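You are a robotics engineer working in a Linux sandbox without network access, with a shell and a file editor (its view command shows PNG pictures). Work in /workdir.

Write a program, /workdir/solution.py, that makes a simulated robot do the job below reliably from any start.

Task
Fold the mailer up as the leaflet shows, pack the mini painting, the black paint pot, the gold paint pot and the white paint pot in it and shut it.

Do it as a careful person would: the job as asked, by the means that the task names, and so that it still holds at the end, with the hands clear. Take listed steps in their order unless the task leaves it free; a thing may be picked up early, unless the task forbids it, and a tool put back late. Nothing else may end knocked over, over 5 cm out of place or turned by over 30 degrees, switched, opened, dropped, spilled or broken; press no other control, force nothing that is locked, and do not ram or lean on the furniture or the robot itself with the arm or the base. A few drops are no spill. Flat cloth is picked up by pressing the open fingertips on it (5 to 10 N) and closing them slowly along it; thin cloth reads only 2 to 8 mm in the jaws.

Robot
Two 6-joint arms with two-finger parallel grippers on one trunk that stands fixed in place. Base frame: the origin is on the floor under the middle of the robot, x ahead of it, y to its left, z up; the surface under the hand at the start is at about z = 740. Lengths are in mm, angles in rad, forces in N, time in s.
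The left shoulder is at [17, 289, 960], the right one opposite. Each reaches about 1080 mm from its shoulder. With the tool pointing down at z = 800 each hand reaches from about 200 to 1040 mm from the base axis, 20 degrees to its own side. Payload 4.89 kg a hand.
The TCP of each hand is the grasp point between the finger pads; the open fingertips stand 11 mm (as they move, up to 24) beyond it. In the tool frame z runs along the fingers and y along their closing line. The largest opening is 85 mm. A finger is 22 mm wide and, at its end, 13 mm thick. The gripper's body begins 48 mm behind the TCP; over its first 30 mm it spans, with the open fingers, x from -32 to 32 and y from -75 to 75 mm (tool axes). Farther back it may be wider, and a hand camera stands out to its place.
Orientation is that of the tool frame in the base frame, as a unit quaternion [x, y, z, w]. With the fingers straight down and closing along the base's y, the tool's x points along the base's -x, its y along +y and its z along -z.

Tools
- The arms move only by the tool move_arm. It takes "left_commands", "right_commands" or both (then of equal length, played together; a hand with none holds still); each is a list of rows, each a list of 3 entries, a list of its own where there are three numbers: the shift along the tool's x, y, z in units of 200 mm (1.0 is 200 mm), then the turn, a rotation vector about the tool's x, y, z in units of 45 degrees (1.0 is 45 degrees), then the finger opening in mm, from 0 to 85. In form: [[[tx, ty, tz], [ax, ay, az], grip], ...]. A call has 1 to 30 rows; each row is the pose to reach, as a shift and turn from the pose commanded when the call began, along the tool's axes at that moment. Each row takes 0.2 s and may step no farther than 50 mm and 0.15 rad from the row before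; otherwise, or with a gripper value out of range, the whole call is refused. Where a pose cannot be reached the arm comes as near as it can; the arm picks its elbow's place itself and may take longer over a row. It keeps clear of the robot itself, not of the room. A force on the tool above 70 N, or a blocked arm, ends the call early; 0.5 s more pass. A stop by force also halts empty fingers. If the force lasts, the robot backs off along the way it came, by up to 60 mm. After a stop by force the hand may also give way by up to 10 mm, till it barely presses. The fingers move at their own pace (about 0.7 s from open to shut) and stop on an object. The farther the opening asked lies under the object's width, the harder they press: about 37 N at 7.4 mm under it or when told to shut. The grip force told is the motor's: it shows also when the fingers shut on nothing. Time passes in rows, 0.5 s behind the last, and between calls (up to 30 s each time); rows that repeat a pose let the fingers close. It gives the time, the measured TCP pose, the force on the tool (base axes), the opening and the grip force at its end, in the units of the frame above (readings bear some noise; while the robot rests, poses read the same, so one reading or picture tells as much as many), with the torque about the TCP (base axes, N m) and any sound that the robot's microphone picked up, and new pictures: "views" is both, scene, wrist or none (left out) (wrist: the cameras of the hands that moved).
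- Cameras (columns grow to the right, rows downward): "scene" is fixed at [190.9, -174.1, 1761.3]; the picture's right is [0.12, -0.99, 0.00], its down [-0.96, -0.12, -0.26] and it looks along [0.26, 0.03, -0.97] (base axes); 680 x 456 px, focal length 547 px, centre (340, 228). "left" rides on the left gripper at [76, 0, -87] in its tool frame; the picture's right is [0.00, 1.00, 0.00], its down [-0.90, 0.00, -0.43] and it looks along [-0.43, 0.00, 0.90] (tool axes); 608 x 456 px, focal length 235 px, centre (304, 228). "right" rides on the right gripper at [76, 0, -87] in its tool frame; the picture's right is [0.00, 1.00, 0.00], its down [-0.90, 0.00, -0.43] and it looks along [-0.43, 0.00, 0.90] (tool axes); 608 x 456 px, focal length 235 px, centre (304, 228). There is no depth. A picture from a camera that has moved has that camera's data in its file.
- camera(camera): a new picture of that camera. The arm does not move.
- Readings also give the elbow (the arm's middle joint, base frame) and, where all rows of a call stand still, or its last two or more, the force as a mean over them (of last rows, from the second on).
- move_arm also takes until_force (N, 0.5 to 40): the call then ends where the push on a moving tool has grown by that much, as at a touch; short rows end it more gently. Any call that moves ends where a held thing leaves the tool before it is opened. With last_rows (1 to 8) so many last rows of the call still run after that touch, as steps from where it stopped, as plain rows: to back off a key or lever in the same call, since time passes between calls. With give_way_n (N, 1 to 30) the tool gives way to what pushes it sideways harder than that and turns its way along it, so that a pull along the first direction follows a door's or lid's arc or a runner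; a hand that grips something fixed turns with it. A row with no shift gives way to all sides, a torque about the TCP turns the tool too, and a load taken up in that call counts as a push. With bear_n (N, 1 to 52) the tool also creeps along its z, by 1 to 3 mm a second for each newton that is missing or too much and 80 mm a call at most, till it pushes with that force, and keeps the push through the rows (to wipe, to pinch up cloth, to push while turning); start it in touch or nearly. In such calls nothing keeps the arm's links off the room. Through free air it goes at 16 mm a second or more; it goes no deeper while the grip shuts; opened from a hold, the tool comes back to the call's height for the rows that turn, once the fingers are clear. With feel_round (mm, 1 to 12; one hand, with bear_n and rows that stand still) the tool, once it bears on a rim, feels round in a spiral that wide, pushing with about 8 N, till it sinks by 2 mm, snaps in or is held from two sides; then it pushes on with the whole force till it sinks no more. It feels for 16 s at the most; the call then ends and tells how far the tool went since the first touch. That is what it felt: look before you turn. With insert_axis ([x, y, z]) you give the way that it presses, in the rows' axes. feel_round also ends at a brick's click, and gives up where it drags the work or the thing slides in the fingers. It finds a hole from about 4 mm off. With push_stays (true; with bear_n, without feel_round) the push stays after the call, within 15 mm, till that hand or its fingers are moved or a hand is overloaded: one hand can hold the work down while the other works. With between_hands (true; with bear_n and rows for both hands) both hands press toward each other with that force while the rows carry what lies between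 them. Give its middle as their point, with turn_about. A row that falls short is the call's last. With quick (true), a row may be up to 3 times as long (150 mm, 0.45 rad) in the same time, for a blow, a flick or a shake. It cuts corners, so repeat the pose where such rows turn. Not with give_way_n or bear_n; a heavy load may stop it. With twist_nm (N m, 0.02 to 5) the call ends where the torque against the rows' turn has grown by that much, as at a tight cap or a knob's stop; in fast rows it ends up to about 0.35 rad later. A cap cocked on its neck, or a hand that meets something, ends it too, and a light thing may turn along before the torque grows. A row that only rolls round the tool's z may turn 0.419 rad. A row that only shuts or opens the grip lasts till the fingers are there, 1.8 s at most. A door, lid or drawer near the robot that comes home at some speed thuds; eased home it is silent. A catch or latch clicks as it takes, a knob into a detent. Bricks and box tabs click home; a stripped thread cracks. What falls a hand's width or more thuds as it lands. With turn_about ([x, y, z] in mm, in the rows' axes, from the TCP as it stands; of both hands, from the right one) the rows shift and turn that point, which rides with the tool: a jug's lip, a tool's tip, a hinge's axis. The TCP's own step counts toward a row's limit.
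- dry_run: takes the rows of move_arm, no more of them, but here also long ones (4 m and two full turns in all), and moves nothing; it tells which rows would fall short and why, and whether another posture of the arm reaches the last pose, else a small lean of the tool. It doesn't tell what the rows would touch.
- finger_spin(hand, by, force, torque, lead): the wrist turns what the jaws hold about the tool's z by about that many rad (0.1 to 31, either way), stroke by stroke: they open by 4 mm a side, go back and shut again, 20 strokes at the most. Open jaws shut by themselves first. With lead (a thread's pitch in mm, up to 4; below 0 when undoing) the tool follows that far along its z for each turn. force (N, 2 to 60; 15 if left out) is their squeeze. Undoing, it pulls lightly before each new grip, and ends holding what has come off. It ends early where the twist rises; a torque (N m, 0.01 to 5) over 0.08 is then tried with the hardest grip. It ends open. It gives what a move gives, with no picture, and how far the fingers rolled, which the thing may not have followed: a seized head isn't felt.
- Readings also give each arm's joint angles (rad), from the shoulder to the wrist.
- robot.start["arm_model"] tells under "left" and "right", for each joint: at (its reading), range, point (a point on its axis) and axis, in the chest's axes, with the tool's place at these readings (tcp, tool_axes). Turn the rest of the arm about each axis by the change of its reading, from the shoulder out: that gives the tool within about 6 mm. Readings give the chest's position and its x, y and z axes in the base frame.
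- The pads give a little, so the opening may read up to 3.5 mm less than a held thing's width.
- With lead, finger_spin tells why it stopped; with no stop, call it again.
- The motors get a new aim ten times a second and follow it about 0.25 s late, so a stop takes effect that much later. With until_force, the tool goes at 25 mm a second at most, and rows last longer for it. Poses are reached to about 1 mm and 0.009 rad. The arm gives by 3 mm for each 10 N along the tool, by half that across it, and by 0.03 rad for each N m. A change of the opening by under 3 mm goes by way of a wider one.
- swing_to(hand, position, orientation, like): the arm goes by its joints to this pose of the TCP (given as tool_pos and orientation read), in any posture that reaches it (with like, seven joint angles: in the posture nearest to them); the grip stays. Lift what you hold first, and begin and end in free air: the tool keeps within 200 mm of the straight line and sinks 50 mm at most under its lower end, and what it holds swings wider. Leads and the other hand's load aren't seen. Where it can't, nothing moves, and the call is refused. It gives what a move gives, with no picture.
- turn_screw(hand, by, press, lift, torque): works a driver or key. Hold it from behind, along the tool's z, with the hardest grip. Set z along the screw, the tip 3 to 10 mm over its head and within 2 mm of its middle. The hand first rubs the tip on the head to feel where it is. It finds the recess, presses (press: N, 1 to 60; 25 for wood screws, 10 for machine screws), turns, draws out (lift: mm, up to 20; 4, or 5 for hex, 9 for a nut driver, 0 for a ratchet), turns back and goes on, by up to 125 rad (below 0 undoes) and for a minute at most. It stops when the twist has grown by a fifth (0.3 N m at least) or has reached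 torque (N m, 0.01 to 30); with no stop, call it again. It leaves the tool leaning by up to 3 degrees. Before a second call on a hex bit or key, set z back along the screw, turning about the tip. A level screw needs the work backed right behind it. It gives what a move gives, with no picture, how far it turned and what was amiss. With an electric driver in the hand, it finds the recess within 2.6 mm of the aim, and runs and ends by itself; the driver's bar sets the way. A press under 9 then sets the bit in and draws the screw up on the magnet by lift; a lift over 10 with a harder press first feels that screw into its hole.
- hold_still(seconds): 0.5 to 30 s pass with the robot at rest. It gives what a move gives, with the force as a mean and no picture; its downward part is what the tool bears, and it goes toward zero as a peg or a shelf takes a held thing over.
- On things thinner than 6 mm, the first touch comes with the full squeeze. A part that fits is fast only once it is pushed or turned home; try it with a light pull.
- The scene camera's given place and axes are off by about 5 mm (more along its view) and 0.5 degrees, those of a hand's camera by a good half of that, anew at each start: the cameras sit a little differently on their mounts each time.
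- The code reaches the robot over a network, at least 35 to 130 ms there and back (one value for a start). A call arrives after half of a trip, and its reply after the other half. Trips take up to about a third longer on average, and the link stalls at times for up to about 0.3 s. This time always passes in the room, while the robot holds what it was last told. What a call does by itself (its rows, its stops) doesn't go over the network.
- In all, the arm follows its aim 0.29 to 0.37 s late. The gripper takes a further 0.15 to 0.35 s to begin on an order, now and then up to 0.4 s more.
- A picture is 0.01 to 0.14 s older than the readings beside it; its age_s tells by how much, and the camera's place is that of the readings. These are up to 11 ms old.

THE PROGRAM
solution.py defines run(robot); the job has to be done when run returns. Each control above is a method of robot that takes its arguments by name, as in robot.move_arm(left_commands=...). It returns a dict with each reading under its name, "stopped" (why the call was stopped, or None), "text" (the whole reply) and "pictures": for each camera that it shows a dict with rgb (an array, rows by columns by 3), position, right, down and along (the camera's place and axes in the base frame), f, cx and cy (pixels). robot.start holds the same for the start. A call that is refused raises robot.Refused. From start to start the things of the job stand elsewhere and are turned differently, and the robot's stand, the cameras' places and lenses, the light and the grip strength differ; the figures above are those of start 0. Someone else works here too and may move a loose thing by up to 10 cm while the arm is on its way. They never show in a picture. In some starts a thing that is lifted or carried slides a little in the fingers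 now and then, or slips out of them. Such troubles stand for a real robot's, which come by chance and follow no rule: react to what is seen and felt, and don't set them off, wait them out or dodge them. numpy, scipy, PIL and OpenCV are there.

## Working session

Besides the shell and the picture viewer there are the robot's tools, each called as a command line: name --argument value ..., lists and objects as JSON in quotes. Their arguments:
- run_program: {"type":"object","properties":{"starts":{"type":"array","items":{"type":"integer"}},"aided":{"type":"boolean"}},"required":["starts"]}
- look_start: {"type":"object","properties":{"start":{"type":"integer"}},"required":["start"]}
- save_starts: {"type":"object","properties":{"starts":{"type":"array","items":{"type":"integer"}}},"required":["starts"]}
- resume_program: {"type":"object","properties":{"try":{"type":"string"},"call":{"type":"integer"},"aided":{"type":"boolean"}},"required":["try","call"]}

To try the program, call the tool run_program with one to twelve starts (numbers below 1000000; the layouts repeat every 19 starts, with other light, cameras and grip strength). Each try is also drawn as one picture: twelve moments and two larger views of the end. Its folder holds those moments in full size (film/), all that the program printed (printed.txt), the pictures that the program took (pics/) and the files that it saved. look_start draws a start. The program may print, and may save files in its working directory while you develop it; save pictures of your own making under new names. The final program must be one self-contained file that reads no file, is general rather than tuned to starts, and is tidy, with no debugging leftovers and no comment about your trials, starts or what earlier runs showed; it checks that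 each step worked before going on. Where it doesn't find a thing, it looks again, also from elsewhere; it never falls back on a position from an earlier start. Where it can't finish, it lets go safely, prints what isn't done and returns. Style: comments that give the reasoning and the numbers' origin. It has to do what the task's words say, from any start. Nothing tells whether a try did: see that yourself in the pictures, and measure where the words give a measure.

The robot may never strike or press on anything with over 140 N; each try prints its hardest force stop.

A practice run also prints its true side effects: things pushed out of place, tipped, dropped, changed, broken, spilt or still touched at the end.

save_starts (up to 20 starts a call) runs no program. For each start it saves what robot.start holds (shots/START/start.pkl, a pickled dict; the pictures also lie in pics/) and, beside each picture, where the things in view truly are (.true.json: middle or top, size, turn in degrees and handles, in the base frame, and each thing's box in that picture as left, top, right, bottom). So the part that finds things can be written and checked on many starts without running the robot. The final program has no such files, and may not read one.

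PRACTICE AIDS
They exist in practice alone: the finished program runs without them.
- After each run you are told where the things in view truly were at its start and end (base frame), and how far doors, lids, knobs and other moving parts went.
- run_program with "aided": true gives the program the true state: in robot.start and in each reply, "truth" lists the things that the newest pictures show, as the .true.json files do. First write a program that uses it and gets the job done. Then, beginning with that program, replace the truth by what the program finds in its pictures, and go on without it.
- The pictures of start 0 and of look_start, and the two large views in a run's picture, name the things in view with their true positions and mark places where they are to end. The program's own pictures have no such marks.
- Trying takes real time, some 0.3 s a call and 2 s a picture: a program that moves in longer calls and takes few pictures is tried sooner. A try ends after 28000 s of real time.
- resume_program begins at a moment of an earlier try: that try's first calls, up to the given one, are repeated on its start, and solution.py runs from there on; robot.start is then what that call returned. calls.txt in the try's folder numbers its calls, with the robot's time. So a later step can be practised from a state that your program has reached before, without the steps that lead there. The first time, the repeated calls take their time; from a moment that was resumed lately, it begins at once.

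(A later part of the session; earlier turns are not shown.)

resume_program --try "050_start109" --call 195 --aided true

```text
start 109: the program ran to its end; ended at 516 s after 62 calls; force stops 0; side effects: none; picture: runs/058_start109/film.png
truly, at the start (base frame, mm): mailer middle [460.0, 235.0, 741.0], turned -98.0 degrees; mini painting middle [484.0, -221.0, 754.0], turned -65.0 degrees; mailer inside top [464.0, 234.0, 743.0], turned -98.0 degrees; black paint pot middle [394.0, -153.0, 758.0], turned -77.0 degrees; gold paint pot middle [467.0, -126.0, 758.0], turned -68.0 degrees; white paint pot middle [540.0, -98.0, 758.0], turned -59.0 degrees; mailer leaflet middle [774.0, -95.0, 873.0], turned -88.0 degrees; mailer left lid wing middle [630.0, 310.0, 741.0], turned to 0.0 degrees (shut 90.0, open 0.0); mailer tuck flap middle [688.0, 201.0, 741.0], turned to -0.0 degrees (shut 90.0, open 0.0); mailer lid middle [615.0, 212.0, 741.0], turned to -0.0 degrees (shut 90.0, open 0.0); small goods board middle [487.0, -172.0, 743.0], turned -69.0 degrees; mailer left back ear middle [553.0, 332.0, 741.0], turned to 0.0 degrees (shut 90.0, open 0.0); mailer back wall middle [538.0, 223.0, 741.0], turned to -0.0 degrees (shut 90.0, open 0.0); mailer right lid wing middle [601.0, 114.0, 741.0], turned to 0.0 degrees (shut 90.0, open 0.0); mailer left outer wall middle [477.0, 352.0, 741.0], turned to -0.0 degrees (shut 90.0, open 0.0); mailer left wall top middle [482.0, 383.0, 741.0], turned to -0.0 degrees (shut 90.0, open 0.0)
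truly, at the end (base frame, mm): mailer middle [515.0, 372.0, 741.0], turned -94.0 degrees; mini painting middle [542.0, 219.0, 760.0], turned -14.0 degrees; mailer inside top [519.0, 372.0, 743.0], turned -94.0 degrees; black paint pot middle [498.0, 220.0, 752.0], turned -95.0 degrees; gold paint pot middle [490.0, 270.0, 760.0], turned -4.0 degrees; white paint pot middle [507.0, 303.0, 762.0], turned -17.0 degrees; mailer right lid wing middle [564.0, 269.0, 847.0], turned to 0.3 degrees (shut 90.0, open 0.0); mailer right wall top middle [508.0, 285.0, 797.0], turned to 87.6 degrees (shut 90.0, open 0.0); mailer left lid wing middle [578.0, 467.0, 847.0], turned to 1.3 degrees (shut 90.0, open 0.0); mailer tuck flap middle [553.0, 369.0, 912.0], turned to 48.8 degrees (shut 90.0, open 0.0); mailer right outer wall middle [508.0, 282.0, 769.0], turned to 89.4 degrees (shut 90.0, open 0.0); mailer left wall top middle [521.0, 460.0, 797.0], turned to 81.8 degrees (shut 90.0, open 0.0); mailer right inner wall middle [508.0, 289.0, 770.0], turned to 91.6 degrees (shut 90.0, open 0.0); mailer right back ear middle [540.0, 283.0, 770.0], turned to 89.4 degrees (shut 90.0, open 0.0); mailer left front ear middle [492.0, 462.0, 768.0], turned to 89.4 degrees (shut 90.0, open 0.0); mailer lid middle [571.0, 368.0, 846.0], turned to 5.7 degrees (shut 90.0, open 0.0)
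truly, parts that move: mailer left lid wing turns from 90 (shut) to 0 (open) degrees: 0 at the start, 0 to 1.3 on the way, 1.3 at the end; mailer tuck flap turns from 90 (shut) to 0 (open) degrees: -0 at the start, -0 to 48.9 on the way, 48.8 at the end; mailer lid turns from 90 (shut) to 0 (open) degrees: -0 at the start, -0 to 5.8 on the way, 5.7 at the end; mailer left back ear turns from 90 (shut) to 0 (open) degrees: 0 at the start, 0 to 89.4 on the way, 89.4 at the end; mailer back wall turns from 90 (shut) to 0 (open) degrees: -0 at the start, -0 to 84.4 on the way, 84.4 at the end; mailer right lid wing turns from 90 (shut) to 0 (open) degrees: 0 at the start, 0 to 0.3 on the way, 0.3 at the end; mailer left outer wall turns from 90 (shut) to 0 (open) degrees: -0 at the start, -0 to 89.5 on the way, 89.5 at the end; mailer left wall top turns from 90 (shut) to 0 (open) degrees: -0 at the start, -0 to 81.8 on the way, 81.8 at the end
whit 80 [69. -6. 23.] 56 tilt 87 shot 6
gold 100 [ 68. -20.  20.] 86 tilt 90 shot 9
blac 112 [119.  -9.  12.] -4 tilt 0 shot 12
mini 125 [120.  32.  20.] 76 tilt 29 shot 15
DONE
```

```bash
cd /workdir && ls && cat mk.sh && wc -l src/*.py && cat src/a_motion.py
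```

```text
__pycache__
dev
last.sh
mk.sh
old
pics
runs
shots
solution.py
src
start0
tmp
#!/bin/bash
cd /workdir; cat src/*.py dev/dbg.py dev/$1.py > solution.py; python3 -m py_compile solution.py; date +%T
  273 src/a_motion.py
  417 src/b_vision.py
  280 src/c_handling.py
  231 src/d_fold.py
  271 src/e_pack.py
  120 src/f_shut.py
 1592 total
"""Folds a mailer as its leaflet shows, packs a mini painting and three paint pots in it, and shuts it.

The leaflet's order: front and back walls up, their ears in, side walls up, inner walls rolled over until their tabs
lock, wings and tuck flap folded, lid shut. The goods go in once the tray is locked. One hand holds the mailer while the
other folds. After each step a model of the hinged card is fitted to the hand cameras' pictures, which tells where the
mailer is and whether the crease has stayed; a step that has not worked is done again.

Units are mm, degrees and N. The mailer's frame has its origin on the table under the middle of the floor, with x to the
mailer's right and y toward the lid. A heading is a level direction, in degrees from the x axis.
"""
import re
from collections import namedtuple
from contextlib import suppress
from functools import partial
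from itertools import product
from operator import itemgetter

import cv2
import numpy as np
from scipy.spatial.distance import cdist
from scipy.spatial.transform import Rotation

# ----------------------------------------------------------------------------------------------------------------------
# Poses and the arms

HANDS = ("left", "right")
UP = np.array([0.0, 0.0, 1.0])
# Fingers straight down, camera on the +x side.
UPRIGHT = np.diag([1.0, -1.0, -1.0])
# A finger is 22 wide; its pad, which reaches farthest, is 8 thick.
PAD_HALF_WIDTH = 11.0
PAD_THICKNESS = 8.0
# Where each arm's upright first axis meets the height of its second one, from the robot's arm model.
ARM_BASES = {"left": np.array([60.0, 420.0, 960.0]), "right": np.array([60.0, -420.0, 960.0])}


class Trouble(Exception):
    """A step did not work and cannot be mended."""


def cos(deg):
    return np.cos(np.radians(deg))


def sin(deg):
    return np.sin(np.radians(deg))


def heading(deg):
    return np.array([cos(deg), sin(deg), 0.0])


def turn(axis, deg):
    return Rotation.from_rotvec(np.radians(deg) * np.asarray(axis, float)).as_matrix()


def wrap(deg, period=360.0):
    return (deg + period / 2) % period - period / 2


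def aim(camera, lean=0.0, toward=None):
    """Tool axes: camera on the side `camera` (a heading), the hand leaning by `lean` to `toward`."""
    toward = camera if toward is None else toward
    return turn(heading(toward + 90), lean) @ turn(UP, camera) @ UPRIGHT


def tip_reach(gap):
    """How far the fingertips stand beyond the TCP: they ride on 57.5 mm links, 11 mm open to 24 shut."""
    return np.sqrt(57.5 ** 2 - (gap / 2 - 5.7) ** 2) - 33.0


def split(axes):
    """A hand's axes as its lean (a level rotation vector) and its spin from the rest pose (degrees)."""
    body = -axes[:, 2]
    hinge = np.cross(UP, body)
    size = np.linalg.norm(hinge)
    lean = hinge / size * np.arctan2(size, body[2]) if size > 1e-9 else np.zeros(3)
    side = Rotation.from_rotvec(-lean).apply(axes[:, 0])
    return lean, wrap(np.degrees(np.arctan2(side[1], side[0])) - 180)


def blend(first, second, share):
    """Axes between two others. The spin never crosses 180 degrees, where the wrist's range ends."""
    (lean0, spin0), (lean1, spin1) = split(first), split(second)
    lean = Rotation.from_rotvec(lean0 + share * (lean1 - lean0)).as_matrix()
    return lean @ turn(UP, 180 + spin0 + share * (spin1 - spin0)) @ UPRIGHT


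class Pose:
    """A hand's TCP, tool axes and finger opening in the base frame."""

    def __init__(self, at, axes, grip):
        self.at, self.axes, self.grip = np.asarray(at, float), axes, float(grip)

    def shifted(self, by):
        return Pose(self.at + np.asarray(by, float), self.axes, self.grip)

    def raised(self, by):
        return self.shifted(by * UP)

    def swung(self, pivot, axis, deg):
        return Pose(pivot + turn(axis, deg) @ (self.at - pivot), turn(axis, deg) @ self.axes, self.grip)

    def gripping(self, grip):
        return Pose(self.at, self.axes, grip)

    @property
    def tip(self):
        return self.at + self.axes[:, 2] * tip_reach(self.grip)


class Frame:
    """A level frame on the table: origin and yaw (degrees) in the base frame."""

    def __init__(self, origin, yaw):
        self.origin, self.yaw = np.asarray(origin, float), float(yaw)
        self.axes = turn(UP, yaw)

    def world(self, point):
        return self.origin + np.asarray(point, float) @ self.axes.T

    def local(self, point):
        return (np.asarray(point, float) - self.origin) @ self.axes

    def place(self, pose):
        return Pose(self.world(pose.at), self.axes @ pose.axes, pose.grip)

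    def view(self, pose):
        return Pose(self.local(pose.at), self.axes.T @ pose.axes, pose.grip)

    def offset(self, other):
        """How far another frame is from this one: mm and degrees."""
        return np.linalg.norm((other.origin - self.origin)[:2]), abs(wrap(other.yaw - self.yaw))


def tips_at(point, axes, grip=0.0, gap=None, spot=(0.0, 0.0)):
    """The pose that puts the fingertips' middle (or `spot`, tool x and y from it) at `point`."""
    offset = np.array([spot[0], spot[1], tip_reach(grip if gap is None else gap)])
    return Pose(np.asarray(point, float) - axes @ offset, axes, grip)


def overreach(hand, pose):
    """How far a pose lies beyond the arm's reach (below 0: within it), and the level way away from the arm's base.

    From the arm model: the wrist lies 242 behind the TCP, with offsets of 100 and 134, and the two long links span
    817, of which 805 leaves the elbow a little bend.
    """
    wrist = pose.at - 242 * pose.axes[:, 2] - ARM_BASES[hand]
    radius = np.linalg.norm(wrist[:2])
    out = np.r_[wrist[:2], 0] / radius
    tilt = np.arctan2(pose.axes[:, 2] @ out, -pose.axes[2, 2])
    level = np.sqrt(805 ** 2 - (wrist[2] - 100 * np.sin(tilt)) ** 2) + 100 * np.cos(tilt)
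    return radius - np.hypot(level, 134), out


def within_reach(hand, pose):
    excess, out = overreach(hand, pose)
    return pose.shifted(-max(0.0, excess) * out)


class Arms:
    """Turns lists of poses into move_arm rows and keeps track of the commanded poses."""

    def __init__(self, robot):
        self.robot = robot
        self.reply = robot.start
        self.sent = {hand: self.measured(hand) for hand in HANDS}
        self.adrift = set()
        self.clicks = 0

    def call(self, control, **arguments):
        """Calls a control of the robot and counts the clicks that its microphone hears."""
        reply = getattr(self.robot, control)(**arguments)
        self.clicks += reply["text"].count("click")
        return reply

    def gap(self, hand):
        return self.reply[hand + "_finger_gap"]

    def measured(self, hand):
        axes = Rotation.from_quat(self.reply[hand + "_orientation"]).as_matrix()
        return Pose(self.reply[hand + "_tool_pos"], axes, np.clip(self.gap(hand), 0, 85))

    def force(self, hand):
        return np.array(self.reply.get(hand + "_mean force", self.reply[hand + "_wrist_force"]))

    @staticmethod
    def _steps(start, poses, step):
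        """Rows of at most `step` mm and 0.13 rad (the limits are 50 and 0.15)."""
        rows = []
        for goal in poses:
            (lean0, spin0), (lean1, spin1) = split(start.axes), split(goal.axes)
            angle = np.hypot(np.linalg.norm(lean1 - lean0), np.radians(spin1 - spin0))
            count = max(1, int(np.ceil(max(np.linalg.norm(goal.at - start.at) / step, angle / 0.13) - 1e-6)))
            for k in range(1, count + 1):
                share = k / count
                rows.append(Pose(start.at + share * (goal.at - start.at),
                                 blend(start.axes, goal.axes, share), goal.grip))
            start = goal
        return rows

    def _commands(self, hand, rows):
        base = self.sent[hand]
        return [[(base.axes.T @ (row.at - base.at) / 200).tolist(),
                 (Rotation.from_matrix(base.axes.T @ row.axes).as_rotvec() / (np.pi / 4)).tolist(),
                 float(np.clip(row.grip, 0, 85))] for row in rows]

    @staticmethod
    def _row(why, count):
        """The number of the row in which a call stopped."""
        found = re.search(r"row (\d+)", why)
        return min(int(found.group(1)), count) if found else count

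    def _plan(self, ways, step, rest):
        plans = {hand: self._steps(self.sent[hand], poses, step) for hand, poses in ways.items()}
        count = max(len(rows) for rows in plans.values()) + rest
        return {hand: rows + rows[-1:] * (count - len(rows)) for hand, rows in plans.items()}

    def move(self, ways, step=45.0, rest=0, carrying=False, strict=True, **options):
        """Plays {hand: poses} together, then `rest` still rows. Tells whether it ended at a touch that was asked for.

        Unless `strict`, a pose that the arm can only come near is good enough.
        """
        plans = self._plan(ways, step, rest)
        for _ in range(40):
            count = min(30, len(next(iter(plans.values()))))
            commands = {hand + "_commands": self._commands(hand, rows[:count]) for hand, rows in plans.items()}
            self.reply = self.call("move_arm", views="none", **commands, **options)
            why, short = self.reply["stopped"], [key for key in self.reply if "out of reach" in key]
            row = self._row(why, count) if why else count
            left_over = {hand: plans[hand][row - 1:] if hand in plans else [self.sent[hand]] for hand in HANDS}
            for hand, (pose, *_) in left_over.items():
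                self.sent[hand] = pose
                # After a stop (both hands), or short of its goal, the robot takes the place it got to as its command.
                if why or any(key.startswith(hand) for key in short):
                    self.sent[hand] = self.measured(hand).gripping(pose.grip)
                    self.adrift.add(hand)
            if short and strict:
                raise Trouble(f"{short[0]}: {self.reply[short[0]]}")
            if why and "as was asked" in why:
                return True
            # Open fingers that are pressed on the card read like a grip, so with empty hands a "loss" means nothing.
            if why and (carrying or "left the tool" not in why):
                raise Trouble(why)
            left_over = left_over if why else {hand: rows[count:] for hand, rows in plans.items()}
            if not all(left_over.values()):
                return False
            plans = self._plan(left_over, 49.0, 0)
        raise Trouble("the arms stop again and again")

    def settle(self, hand):
        """After a stop the robot's command is known only to a few mm. A swing to the spot pins it down again."""
        pose = self.sent[hand]
        if hand in self.adrift:
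            with suppress(self.robot.Refused):
                self.reply = self.call("swing_to", hand=hand, position=pose.at.tolist(),
                                       orientation=Rotation.from_matrix(pose.axes).as_quat().tolist(),
                                       like=self.reply[hand + "_joint angles"])
                self.adrift.remove(hand)

    def go(self, hand, *poses, **options):
        return self.move({hand: poses}, **options)

    def wait(self, seconds):
        self.reply = self.call("hold_still", seconds=seconds)

    def grip(self, hand, grip):
        return self.go(hand, self.sent[hand].gripping(grip))

    def over(self, hand, goal, height):
        """Poses that take a hand up to where its tips are at `height`, across, and down to `goal`."""
        highs = [pose.raised(max(0.0, height - pose.tip[2])) for pose in (self.sent[hand], goal)]
        return [within_reach(hand, pose) for pose in (*highs, goal)]
```

```bash
cd /workdir && cat src/b_vision.py
```

```text
# ----------------------------------------------------------------------------------------------------------------------
# Seeing. The mailer's sizes are measured on pictures of the flat sheet, the card's thickness in the fingers.

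TABLE = 740.0
CARD = 2.8
MID = CARD / 2
# The creases of the flat sheet, from the middle of the floor.
WALL_Y, LID_Y, FLAP_Y = 51.4, 106.5, 206.0
WING_X, EAR_X, SIDE_X, TOP_X, INNER_X = 79.5, 87.2, 90.6, 145.8, 152.6
# A folded crease is round, so its rim shows half way from the crease's line to the card's outside.
RIM = MID / 2


def cut_out():
    """The flat mailer's panels: name -> (parent, a point of the crease, the crease's axis, outline)."""
    def whole(half):
        return half + [(-x, y) for x, y in half[::-1]]
    notch = [(10.5 * sin(a), 10.5 * cos(a) - 106.3) for a in (15, 45, 70, 90)]
    corner = [(53 + 22 * cos(a), 233.3 + 22 * sin(a)) for a in (0, 30, 60, 90)]
    panels = {"floor": (None, None, None, whole([(SIDE_X, -WALL_Y), (SIDE_X, WALL_Y)])),
              "front": ("floor", (0, -WALL_Y), (-1, 0), whole(notch + [(EAR_X, -106.3), (EAR_X, -WALL_Y)])),
              "back": ("floor", (0, WALL_Y), (1, 0), whole([(EAR_X, WALL_Y), (EAR_X, LID_Y)])),
              "lid": ("back", (0, LID_Y), (1, 0), whole([(WING_X, LID_Y), (WING_X, FLAP_Y)])),
              "flap": ("lid", (0, FLAP_Y), (1, 0), whole([(75, FLAP_Y)] + corner))}
    ear = [(EAR_X, 54.7), (132, 54.7), (135, 58), (135, 88.8), (110, 103), (EAR_X, 104.5)]
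    halves = {"front ear": ("front", EAR_X, [(x, -y) for x, y in ear[::-1]]),
              "back ear": ("back", EAR_X, ear),
              "outer": ("floor", SIDE_X, [(SIDE_X, -52.7), (TOP_X, -52.7), (TOP_X, 52.7), (SIDE_X, 52.7)]),
              "top": ("outer", TOP_X, [(TOP_X, -49), (INNER_X, -49), (INNER_X, 49), (TOP_X, 49)]),
              "inner": ("top", INNER_X, [(INNER_X, -49), (205.5, -45.7), (205.5, -9), (208.5, -8), (208.5, 8),
                                         (205.5, 9), (205.5, 45.7), (INNER_X, 49)]),
              "wing": ("lid", WING_X, [(WING_X, 110), (90, 112), (100, 118.5), (110, 129), (118, 140),
                                       (125.5, 152), (125.5, 184), (WING_X, 200)])}
    for side in (1, -1):
        for name, (parent, crease, outline) in halves.items():
            panels[name, side] = (parent if parent in panels else (parent, side), (side * crease, 0), (0, -side),
                                  [(side * x, y) for x, y in outline[::side]])
    return panels


class Model:
    """The mailer as hinged panels, with points every 5 mm along the panels' edges."""
    # The chart is a map of the flat sheet, 1 mm to a cell, that tells which panel lies where.
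    CORNER = np.array([-215.0, -115.0])

    def __init__(self):
        self.panels = cut_out()
        self.names = list(self.panels)
        self.parent = np.array([self.names.index(panel[0] or "floor") for panel in self.panels.values()])
        self.chart = np.full((380, 430), -1, np.int32)
        rows = []
        for index, (*_, outline) in enumerate(self.panels.values()):
            outline = np.array(outline, float)
            cv2.fillPoly(self.chart, [np.rint(outline - self.CORNER).astype(np.int32)], index)
            for first, second in zip(outline, np.roll(outline, -1, 0)):
                length = np.linalg.norm(second - first)
                count = max(1, round(length / 5))
                rows += [[index, *(first + (second - first) * (k + 0.5) / count), *((second - first) / length)]
                         for k in range(count)]
        rows = np.array(rows)
        owner, outward = rows[:, 0].astype(int), rows[:, [4, 3]] * [1, -1]
        beyond = self.panel_at(rows[:, 1:3] + 2 * outward)
        hinged = (beyond >= 0) & ((self.parent[beyond] == owner) | (self.parent[owner] == beyond))
        # A crease shows only as the rim of a face that looks up: the side walls' tops and the shut lid.
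        rim = hinged & np.isin(owner, [self.names.index(name) for name in ("lid", ("top", 1), ("top", -1))])
        keep = ~hinged | rim
        self.owner, self.rim = owner[keep], rim[keep]
        self.flat = np.c_[rows[:, 1:3] + RIM * outward * rim[:, None], np.zeros(len(rows))][keep]
        self.outward = np.c_[outward, np.zeros(len(rows))][keep]

    def panel_at(self, points):
        column, row = np.rint(np.nan_to_num(points - self.CORNER).clip(0, [429, 379])).astype(int).T
        return self.chart[row, column]

    def of(self, *names):
        """Which of the edge points belong to these panels."""
        return np.isin(self.owner, [self.names.index(name) for name in names])

    def family(self, name):
        """Which of the edge points move with this crease."""
        members = {self.names.index(name)}
        for index, parent in enumerate(self.parent):
            if index and parent in members:
                members.add(index)
        return np.isin(self.owner, list(members))

    def shape(self, state):
        """Each panel's turn and shift from the flat chart to the base frame. State: x, y, yaw and the creases."""
        turns, shifts = [turn(UP, state[2])], [np.array([state[0], state[1], TABLE + MID])]
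        for angle, parent, (_, point, axis, _) in zip(state[3:], self.parent[1:], list(self.panels.values())[1:]):
            fold, point = turn([*axis, 0], angle), np.array([*point, 0.0])
            turns.append(turns[parent] @ fold)
            shifts.append(shifts[parent] + turns[parent] @ (point - fold @ point))
        return np.array(turns), np.array(shifts)

    def points(self, shape, faces):
        """The edge points on the inner (1) or outer (-1) face."""
        turns, shifts = shape
        return np.einsum("nij,nj->ni", turns[self.owner], self.flat + np.outer(faces, UP) * MID) + shifts[self.owner]

    def seen_from(self, state, eye):
        """For each edge point: its face to the eye, place and normal, if it shows, and if its panel stands up."""
        turns, shifts = shape = self.shape(state)
        own = turns[self.owner]
        faces = np.sign(np.einsum("ni,ni->n", own[:, :, 2], eye - shifts[self.owner]))
        points = self.points(shape, faces)
        outward = np.einsum("nij,nj->ni", own, self.outward)
        normal = np.cross(points - eye, np.cross(own[:, :, 2], outward))
        normal *= (np.sign(np.einsum("ni,ni->n", normal, outward)) / np.linalg.norm(normal, axis=1))[:, None]
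        shows = ~self.rim | (own[:, 2, 2] < -0.9)
        # What lies tight against other card shows no edge: the ears and inner wall of a rolled side, a tucked flap.
        for side in (1, -1):
            if state[3 + CREASES.index(("inner", side))] > 60:
                shows &= ~self.of(("inner", side), ("front ear", side), ("back ear", side))
        if state[3 + CREASES.index("lid")] > 70:
            shows &= ~self.of("flap")
        for index, (panel_turn, shift) in enumerate(zip(turns, shifts)):
            start, end = (eye - shift) @ panel_turn, (points - shift) @ panel_turn
            crosses = (start[2] * end[:, 2] < 0) & (self.owner != index)
            share = start[2] / np.where(crosses, start[2] - end[:, 2], 1.0)
            shows &= ~(crosses & (self.panel_at((start + share[:, None] * (end - start))[:, :2]) == index))
        return faces, points, normal, shows, np.abs(own[:, 2, 2]) < 0.8


MODEL = Model()
CREASES = MODEL.names[1:]


class View:
    """A picture with its camera's place. `mount` corrects that place: a shift (mm) and a turn (degrees)."""

    def __init__(self, camera, picture, mount, hands):
        self.camera, self.picture, self.rgb = camera, picture, np.asarray(picture["rgb"], np.float32)
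        self.remount(mount)
        grey = cv2.GaussianBlur(self.rgb.mean(axis=2), (0, 0), 0.7)
        # Steps are taken in the logarithm, which light and exposure do not change.
        self.level = np.log(grey + 10)
        self.white = np.percentile(grey, 85)
        # The grippers and arms are black, a third as bright as the table at most; lit fingers are masked by their pose.
        dark = cv2.erode((grey < 0.36 * self.white).astype(np.uint8), np.ones((5, 5)))
        for hand, side in product(hands, (1, -1)):
            corners = product((-PAD_HALF_WIDTH, PAD_HALF_WIDTH), side * (hand.grip / 2 + np.array([0, 8])), (-45, 0))
            finger = hand.tip + np.array(list(corners)) @ hand.axes.T
            if np.all((finger - self.eye) @ self.axes[2] > 20):
                cv2.fillConvexPoly(dark, cv2.convexHull(self.pixels(finger).astype(np.int32)), 1)
        self.free = 1 - cv2.dilate(dark, np.ones((13, 13))).astype(np.float32)
        # Red over blue, less the camera's colour cast, which the grey table gives.
        warmth = np.log((self.rgb[..., 0] + 10) / (self.rgb[..., 2] + 10))
        self.warmth = warmth - np.percentile(warmth[grey > 0.5 * self.white], 20)

    def remount(self, mount):
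        axes = np.array([self.picture[key] for key in ("right", "down", "along")], float)
        self.eye = np.array(self.picture["position"], float) + mount[:3] @ axes
        self.axes = Rotation.from_rotvec(np.radians(mount[3:])).as_matrix() @ axes

    def pixels(self, points):
        ray = (points - self.eye) @ self.axes.T
        centre = np.array([self.picture["cx"], self.picture["cy"]]) - 0.5
        return centre + self.picture["f"] * ray[..., :2] / np.maximum(ray[..., 2:], 1e-3)

    @staticmethod
    def sample(image, pixels):
        pixels = np.clip(pixels, -99, 9999).astype(np.float32)
        return cv2.remap(image, pixels[..., 0], pixels[..., 1], cv2.INTER_LINEAR)

    def usable(self, pixels):
        """Which pixels are in the picture and not on a gripper, which is black."""
        inside = np.all((pixels > 5) & (pixels < np.array(self.level.shape[::-1]) - 6), axis=-1)
        return inside & (self.sample(self.free, pixels[None])[0] > 0.5)

    def steps(self, pixels, normals, reach, shaded):
        """Where along each normal (px) the picture turns darker, and how clearly (0 to 1).

        The white card is brighter than what lies behind it, except for a `shaded` panel, where the other way counts
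        a little too. A step of 1.2 % is the pictures' grain; one of 4 % is clear.
        """
        offsets = np.arange(-reach - 1, reach + 1.01, 0.5)
        middle, along = pixels[:, None] + offsets[:, None] * normals[:, None], normals[:, None, ::-1] * [1, -1]
        profile = np.mean([self.sample(self.level, middle + k * along) for k in (-1.2, 0, 1.2)], axis=0)
        drop, offsets = profile[:, :-2] - profile[:, 2:], offsets[1:-1]
        drop = np.where(shaded[:, None], np.maximum(drop, -0.6 * drop), drop)
        before, peak, after = drop[:, :-2], drop[:, 1:-1], drop[:, 2:]
        clarity = np.clip((peak - 0.012) / 0.03, 0, 1) * (peak >= before) * (peak > after)
        merit = (clarity + clarity * np.minimum(peak, 0.15) * 5) * np.exp(-0.5 * (offsets[1:-1] / reach) ** 2)
        best = np.arange(len(pixels)), merit.argmax(axis=1)
        bend = np.maximum(2 * peak[best] - before[best] - after[best], 1e-6)
        return offsets[1:-1][best[1]] + np.clip(0.25 * (after[best] - before[best]) / bend, -0.3, 0.3), clarity[best]

    def edges(self, state, reach):
        """The model's edge points that show, with their faces, normals, pixels, and the steps found near them."""
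        faces, points, normals, shows, standing = MODEL.seen_from(state, self.eye)
        pixels = self.pixels(points)
        normals = (normals @ self.axes.T)[:, :2]
        normals /= np.linalg.norm(normals, axis=1, keepdims=True) + 1e-9
        offsets, clarity = self.steps(pixels, normals, reach, standing)
        return shows & self.usable(pixels), faces, normals, pixels, offsets, clarity

    def plan(self, image, middle, half, height, step):
        """The picture as seen from above on the level plane at `height`: rows along x, columns along y."""
        axis = np.arange(-half, half + step / 2, step)
        grid = np.stack(np.meshgrid(middle[0] + axis, middle[1] + axis, [height], indexing="ij"), -1)[:, :, 0]
        return self.sample(image, self.pixels(grid))


def agreement(views, state, which=True, reach=1.5):
    """How many of the model's edge points show, and how many of them lie on a step in the pictures."""
    shown = found = 0.0
    for view in views:
        shows, *_, clarity = view.edges(state, reach)
        shown, found = shown + np.sum(shows & which), found + clarity[shows & which].sum()
    return shown, found


def refine(views, state, slack, reaches=(7, 5, 3, 2, 2), mounts=None):
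    """Draws the model onto the steps (Gauss-Newton). `slack` is how far each figure may stray from its first value.

    With `mounts`, the cameras' corrections are fitted too, and changed in place.
    """
    cameras, size = list(mounts or ()), len(state)
    first = np.r_[state, np.zeros(6 * len(cameras))]
    # A hand camera sits about 3 mm and 0.3 degrees off its given place.
    slack = np.r_[slack, np.tile([3, 3, 3, 0.3, 0.3, 0.3], len(cameras))]
    values = np.concatenate([state] + [mounts[camera] for camera in cameras])

    def apply(values):
        for k, camera in enumerate(cameras):
            mounts[camera] = values[size + 6 * k:size + 6 * k + 6]
        for view in views if cameras else ():
            view.remount(mounts[view.camera])
        return MODEL.shape(values[:size])
    for reach in reaches:
        apply(values)
        found = [view.edges(values[:size], reach) for view in views]
        errors = np.concatenate([offsets[shows] for shows, *_, offsets, _ in found])
        weights = np.concatenate([clarity[shows] for shows, *_, clarity in found]) / (1 + (3 * errors / reach) ** 2)
        slopes = []
        for change in np.eye(len(values)) * 0.05:
            shape = apply(values + change)
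            slopes.append(np.concatenate([
                np.sum((view.pixels(MODEL.points(shape, faces)) - pixels) * normals, axis=1)[shows] / 0.05
                for view, (shows, faces, normals, pixels, *_) in zip(views, found)]))
        slopes = np.array(slopes)
        values = values + np.linalg.solve(slopes * weights @ slopes.T + np.diag(slack ** -2.0),
                                          slopes @ (weights * errors) + (first - values) / slack ** 2)
    apply(values)
    return values[:size]


def bent(state, crease, angle):
    state = state.copy()
    state[3 + CREASES.index(crease)] = angle
    return state


def scan(views, state, crease):
    """The state with the crease at the angle that the pictures support best."""
    expected, moving = state[3 + CREASES.index(crease)], MODEL.family(crease)

    def merit(angle):
        # Each edge point counts for or against; a bonus of two points settles a tie in favour of what is expected.
        total = 2 * np.exp(-((angle - expected) / 12) ** 2)
        for view in views:
            shows, _, _, pixels, _, clarity = view.edges(bent(state, crease, angle), 1.5)
            # A step that another edge of the mailer explains is no evidence.
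            apart = cdist(pixels[shows & moving], pixels[shows & ~moving]).min(axis=1, initial=99) > 3.5
            total += np.sum((clarity[shows & moving] - 0.45) * apart)
        return total
    return bent(state, crease, max(range(-16, 116, 2), key=merit))


def fit(views, state, unsure=()):
    """The state drawn onto the pictures, with the `unsure` creases at any angle, and the share of it borne out."""
    def slack():
        # A crease that has been bent springs back by a few degrees more or less; one that has not lies flat.
        return np.r_[5, 5, 2, np.where(np.abs(state[3:]) > 5, 3.0, 1.0)]
    if "lid" in unsure:
        # The lid hides the tray as it comes down, so its own edges say too little: each angle is fitted as a whole.
        return max((fit(views, bent(state, "lid", angle)) for angle in range(90, -1, -10)), key=itemgetter(1))
    state = refine(views, state, slack())
    for crease in unsure:
        state = scan(views, state, crease)
    if unsure:
        state = refine(views, state, slack(), (4, 3, 2))
    shown, found = agreement(views, state, reach=2)
    return state, found / max(shown, 60)


def search(views, state, far, spin, count=4):
    """The likeliest places of the mailer within `far` mm and `spin` degrees.

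    Each view is laid on the table's plane, with a map of its steps for every 30 degrees of their direction, and each
    edge point of the model votes with the map of its own direction. `refine` bridges the grid of 5 mm and 3 degrees.
    """
    step, half = 2.0, far + 330.0
    shifts = np.arange(-far, far + 1, 5.0)
    yaws = state[2] + np.arange(-spin, spin + 1, 3.0)
    merit = np.zeros((len(yaws), len(shifts), len(shifts)), np.float32)
    for view in views:
        level = cv2.GaussianBlur(view.plan(view.level, state, half, TABLE, step), (0, 0), 0.7)
        known = cv2.erode(view.plan(view.free, state, half, TABLE, step), np.ones((5, 5))) > 0.9
        along_x, along_y = np.gradient(level)
        maps = []
        for way in range(0, 360, 30):
            drop, across = -along_x * cos(way) - along_y * sin(way), along_x * sin(way) - along_y * cos(way)
            clarity = np.clip((drop - 1.5 * np.abs(across) - 0.01) / 0.02, 0, 1) * known
            maps.append(np.where(known, cv2.blur(cv2.dilate(clarity, np.ones((4, 4))), (3, 3)) - 0.35, 0))
        for k, yaw in enumerate(yaws):
            _, points, normals, shows, _ = MODEL.seen_from(np.r_[state[:2], yaw, state[3:]], view.eye)
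            chosen = np.flatnonzero(shows & (points[:, 2] < TABLE + 65))[::2]
            for point, normal in zip(points[chosen], normals[chosen]):
                scale = (view.eye[2] - TABLE) / (view.eye[2] - point[2])
                spots = (view.eye + scale * (point - view.eye))[:2, None] - state[:2, None] + scale * shifts
                rows, columns = np.rint((spots + half) / step).astype(int).clip(0, len(level) - 1)
                merit[k] += maps[round(np.degrees(np.arctan2(normal[1], normal[0])) / 30) % 12][rows][:, columns]
    places = []
    for _ in range(count):
        k, row, column = np.unravel_index(merit.argmax(), merit.shape)
        places.append(np.r_[state[0] + shifts[row], state[1] + shifts[column], yaws[k], state[3:]])
        merit[max(k - 2, 0):k + 3, max(row - 2, 0):row + 3, max(column - 2, 0):column + 3] = -np.inf
    return places


def table_edge(views, mailer):
    """The x of the table's front edge: the longest line along y, off the mailer, that the views put in one place."""
    step, half, merit = 2.0, 400, 0.0
    middle = mailer.origin[0] - half - 20, 50
    axis = np.arange(-half, half + step / 2, step)
    ground = np.stack(np.meshgrid(middle[0] + axis, middle[1] + axis, [TABLE], indexing="ij"), -1).reshape(-1, 3)
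    bare = (MODEL.panel_at(mailer.local(ground)[:, :2]) < 0).reshape(len(axis), -1)
    for view in views:
        colour = np.log(view.plan(cv2.GaussianBlur(view.rgb, (0, 0), 0.7), middle, half, TABLE, step) + 10)
        along_x, along_y = (np.abs(slope).max(axis=2) for slope in np.gradient(cv2.blur(colour, (7, 1)), axis=(0, 1)))
        known = cv2.erode(view.plan(view.free, middle, half, TABLE, step) * bare, np.ones((9, 9))) > 0.9
        line = np.clip((along_x - 2 * along_y - 0.008) / 0.02, 0, 1) * known
        merit += np.sqrt(cv2.dilate(line.astype(np.float32), np.ones((7, 1))).mean(axis=1))
    return middle[0] + axis[np.argmax(cv2.blur(merit, (1, 5)))]


class Good:
    """A thing to pack, known by its top face.

    `tone` weighs red, green and blue so that the face stands out from what is round it. `shares` are the least parts
    of the face that are dark, warm, golden or pale; lettering and sheen take up the rest.
    """

    def __init__(self, name, size, height, tone, shares):
        self.name, self.size, self.height, self.tone, self.shares = name, size, height, np.float32(tone), shares
        self.width, self.round = size[1], size[0] == size[1]
        self.frame = self.berth = None

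    def outline(self, yaw):
        """Points round the top face and their outward normals."""
        if self.round:
            normals = np.array([heading(a) for a in range(0, 360, 12)])
            return normals[:, :2] * self.width / 2, normals[:, :2]
        normals = np.repeat([heading(a) for a in range(0, 360, 90)], 7, axis=0)
        along = np.tile(np.linspace(-0.85, 0.85, 7), 4)[:, None]
        points = (normals + normals[:, [1, 0, 2]] * along) * [*self.size, 0] / 2
        return (points @ turn(UP, yaw).T)[:, :2], (normals @ turn(UP, yaw).T)[:, :2]

    def match(self, view, frame, far, yaws, step, straddle):
        """The best place of the top face within `far` mm of `frame`, and the share of its outline that shows."""
        # 48 is the painting's half diagonal and the `straddle`, the distance to each side at which a step is taken.
        inner, outer = round(far / step), round(48 / step)
        top, count = frame.origin[2] + self.height, 2 * inner + 1

        def plan(image):
            return view.plan(np.float32(image), frame.origin, (inner + outer) * step, top, step)

        def shifted(image, by):
            row, column = np.rint(np.divide(by, step)).astype(int) + outer
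            return image[row:row + count, column:column + count]
        tone = np.where(plan(np.ones_like(view.level)) > 0.99, plan(np.log(view.rgb + 10) @ self.tone), np.nan)
        grey, warmth = plan(view.rgb.mean(axis=2)) / view.white, plan(view.warmth)
        window = (round(0.7 * self.width / step),) * 2
        fits = np.ones((count, count), bool)
        kinds = {"dark": grey < 0.7, "pale": (grey > 0.65) & (warmth < 0.15),
                 "warm": warmth > 0.2, "golden": warmth > 0.5}
        for kind, share in self.shares.items():
            fits &= shifted(cv2.blur(np.float32(kinds[kind]), window), (0, 0)) >= share
        best = 0.0, frame
        for yaw in yaws:
            steps = [shifted(tone, point - straddle * normal) - shifted(tone, point + straddle * normal)
                     for point, normal in zip(*self.outline(yaw))]
            merit = np.nan_to_num(np.tanh(np.array(steps) / 0.12)).clip(0).mean(axis=0) * fits
            row, column = np.unravel_index(merit.argmax(), merit.shape)
            if merit[row, column] > best[0]:
                best = merit[row, column], Frame(frame.origin + step * np.array([row - inner, column - inner, 0]), yaw)
        return best

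    def find(self, views, frame, far):
        """Its frame (the middle of its foot) and the view that shows it best, or None."""
        yaws = [0] if self.round else range(0, 180, 6)
        rough = [(*self.match(view, frame, far, yaws, 2.0, 2.0), view) for view in views]
        merit, frame, view = max(rough, key=itemgetter(0))
        # A corner of the tray or of the board can stand for three quarters of an outline. Where the place is all but
        # known there is no such chance, and less will do.
        if merit < (0.78 if far > 20 else 0.6):
            return None
        return self.match(view, frame, 4, [0] if self.round else frame.yaw + np.arange(-5, 6), 0.5, 1.0)[1], view

    def on_board(self, view, frame):
        """Whether the ground round it is the brown board rather than the grey table."""
        ring = frame.origin + np.array([heading(a) for a in range(0, 360, 10)]) * (np.hypot(*self.size) / 2 + 4)
        pixels = view.pixels(ring)
        usable = view.usable(pixels)
        return np.sum(usable & (view.sample(view.warmth, pixels[None])[0] > 0.17)) >= 0.3 * usable.sum()


def make_goods():
    """The goods in the order of packing: the painting needs the empty tray for the fingers at its ends."""
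    return [Good("mini painting", (50, 70), 17, (0.4, 0.3, 0.3), {"warm": 0.06, "pale": 0.15}),
            Good("black paint pot", (40, 40), 23, (-0.3, -0.3, -0.3), {"dark": 0.6}),
            Good("gold paint pot", (40, 40), 23, (1, 0, -1), {"golden": 0.6}),
            Good("white paint pot", (40, 40), 23, (0, 0, 1), {"pale": 0.7})]
```

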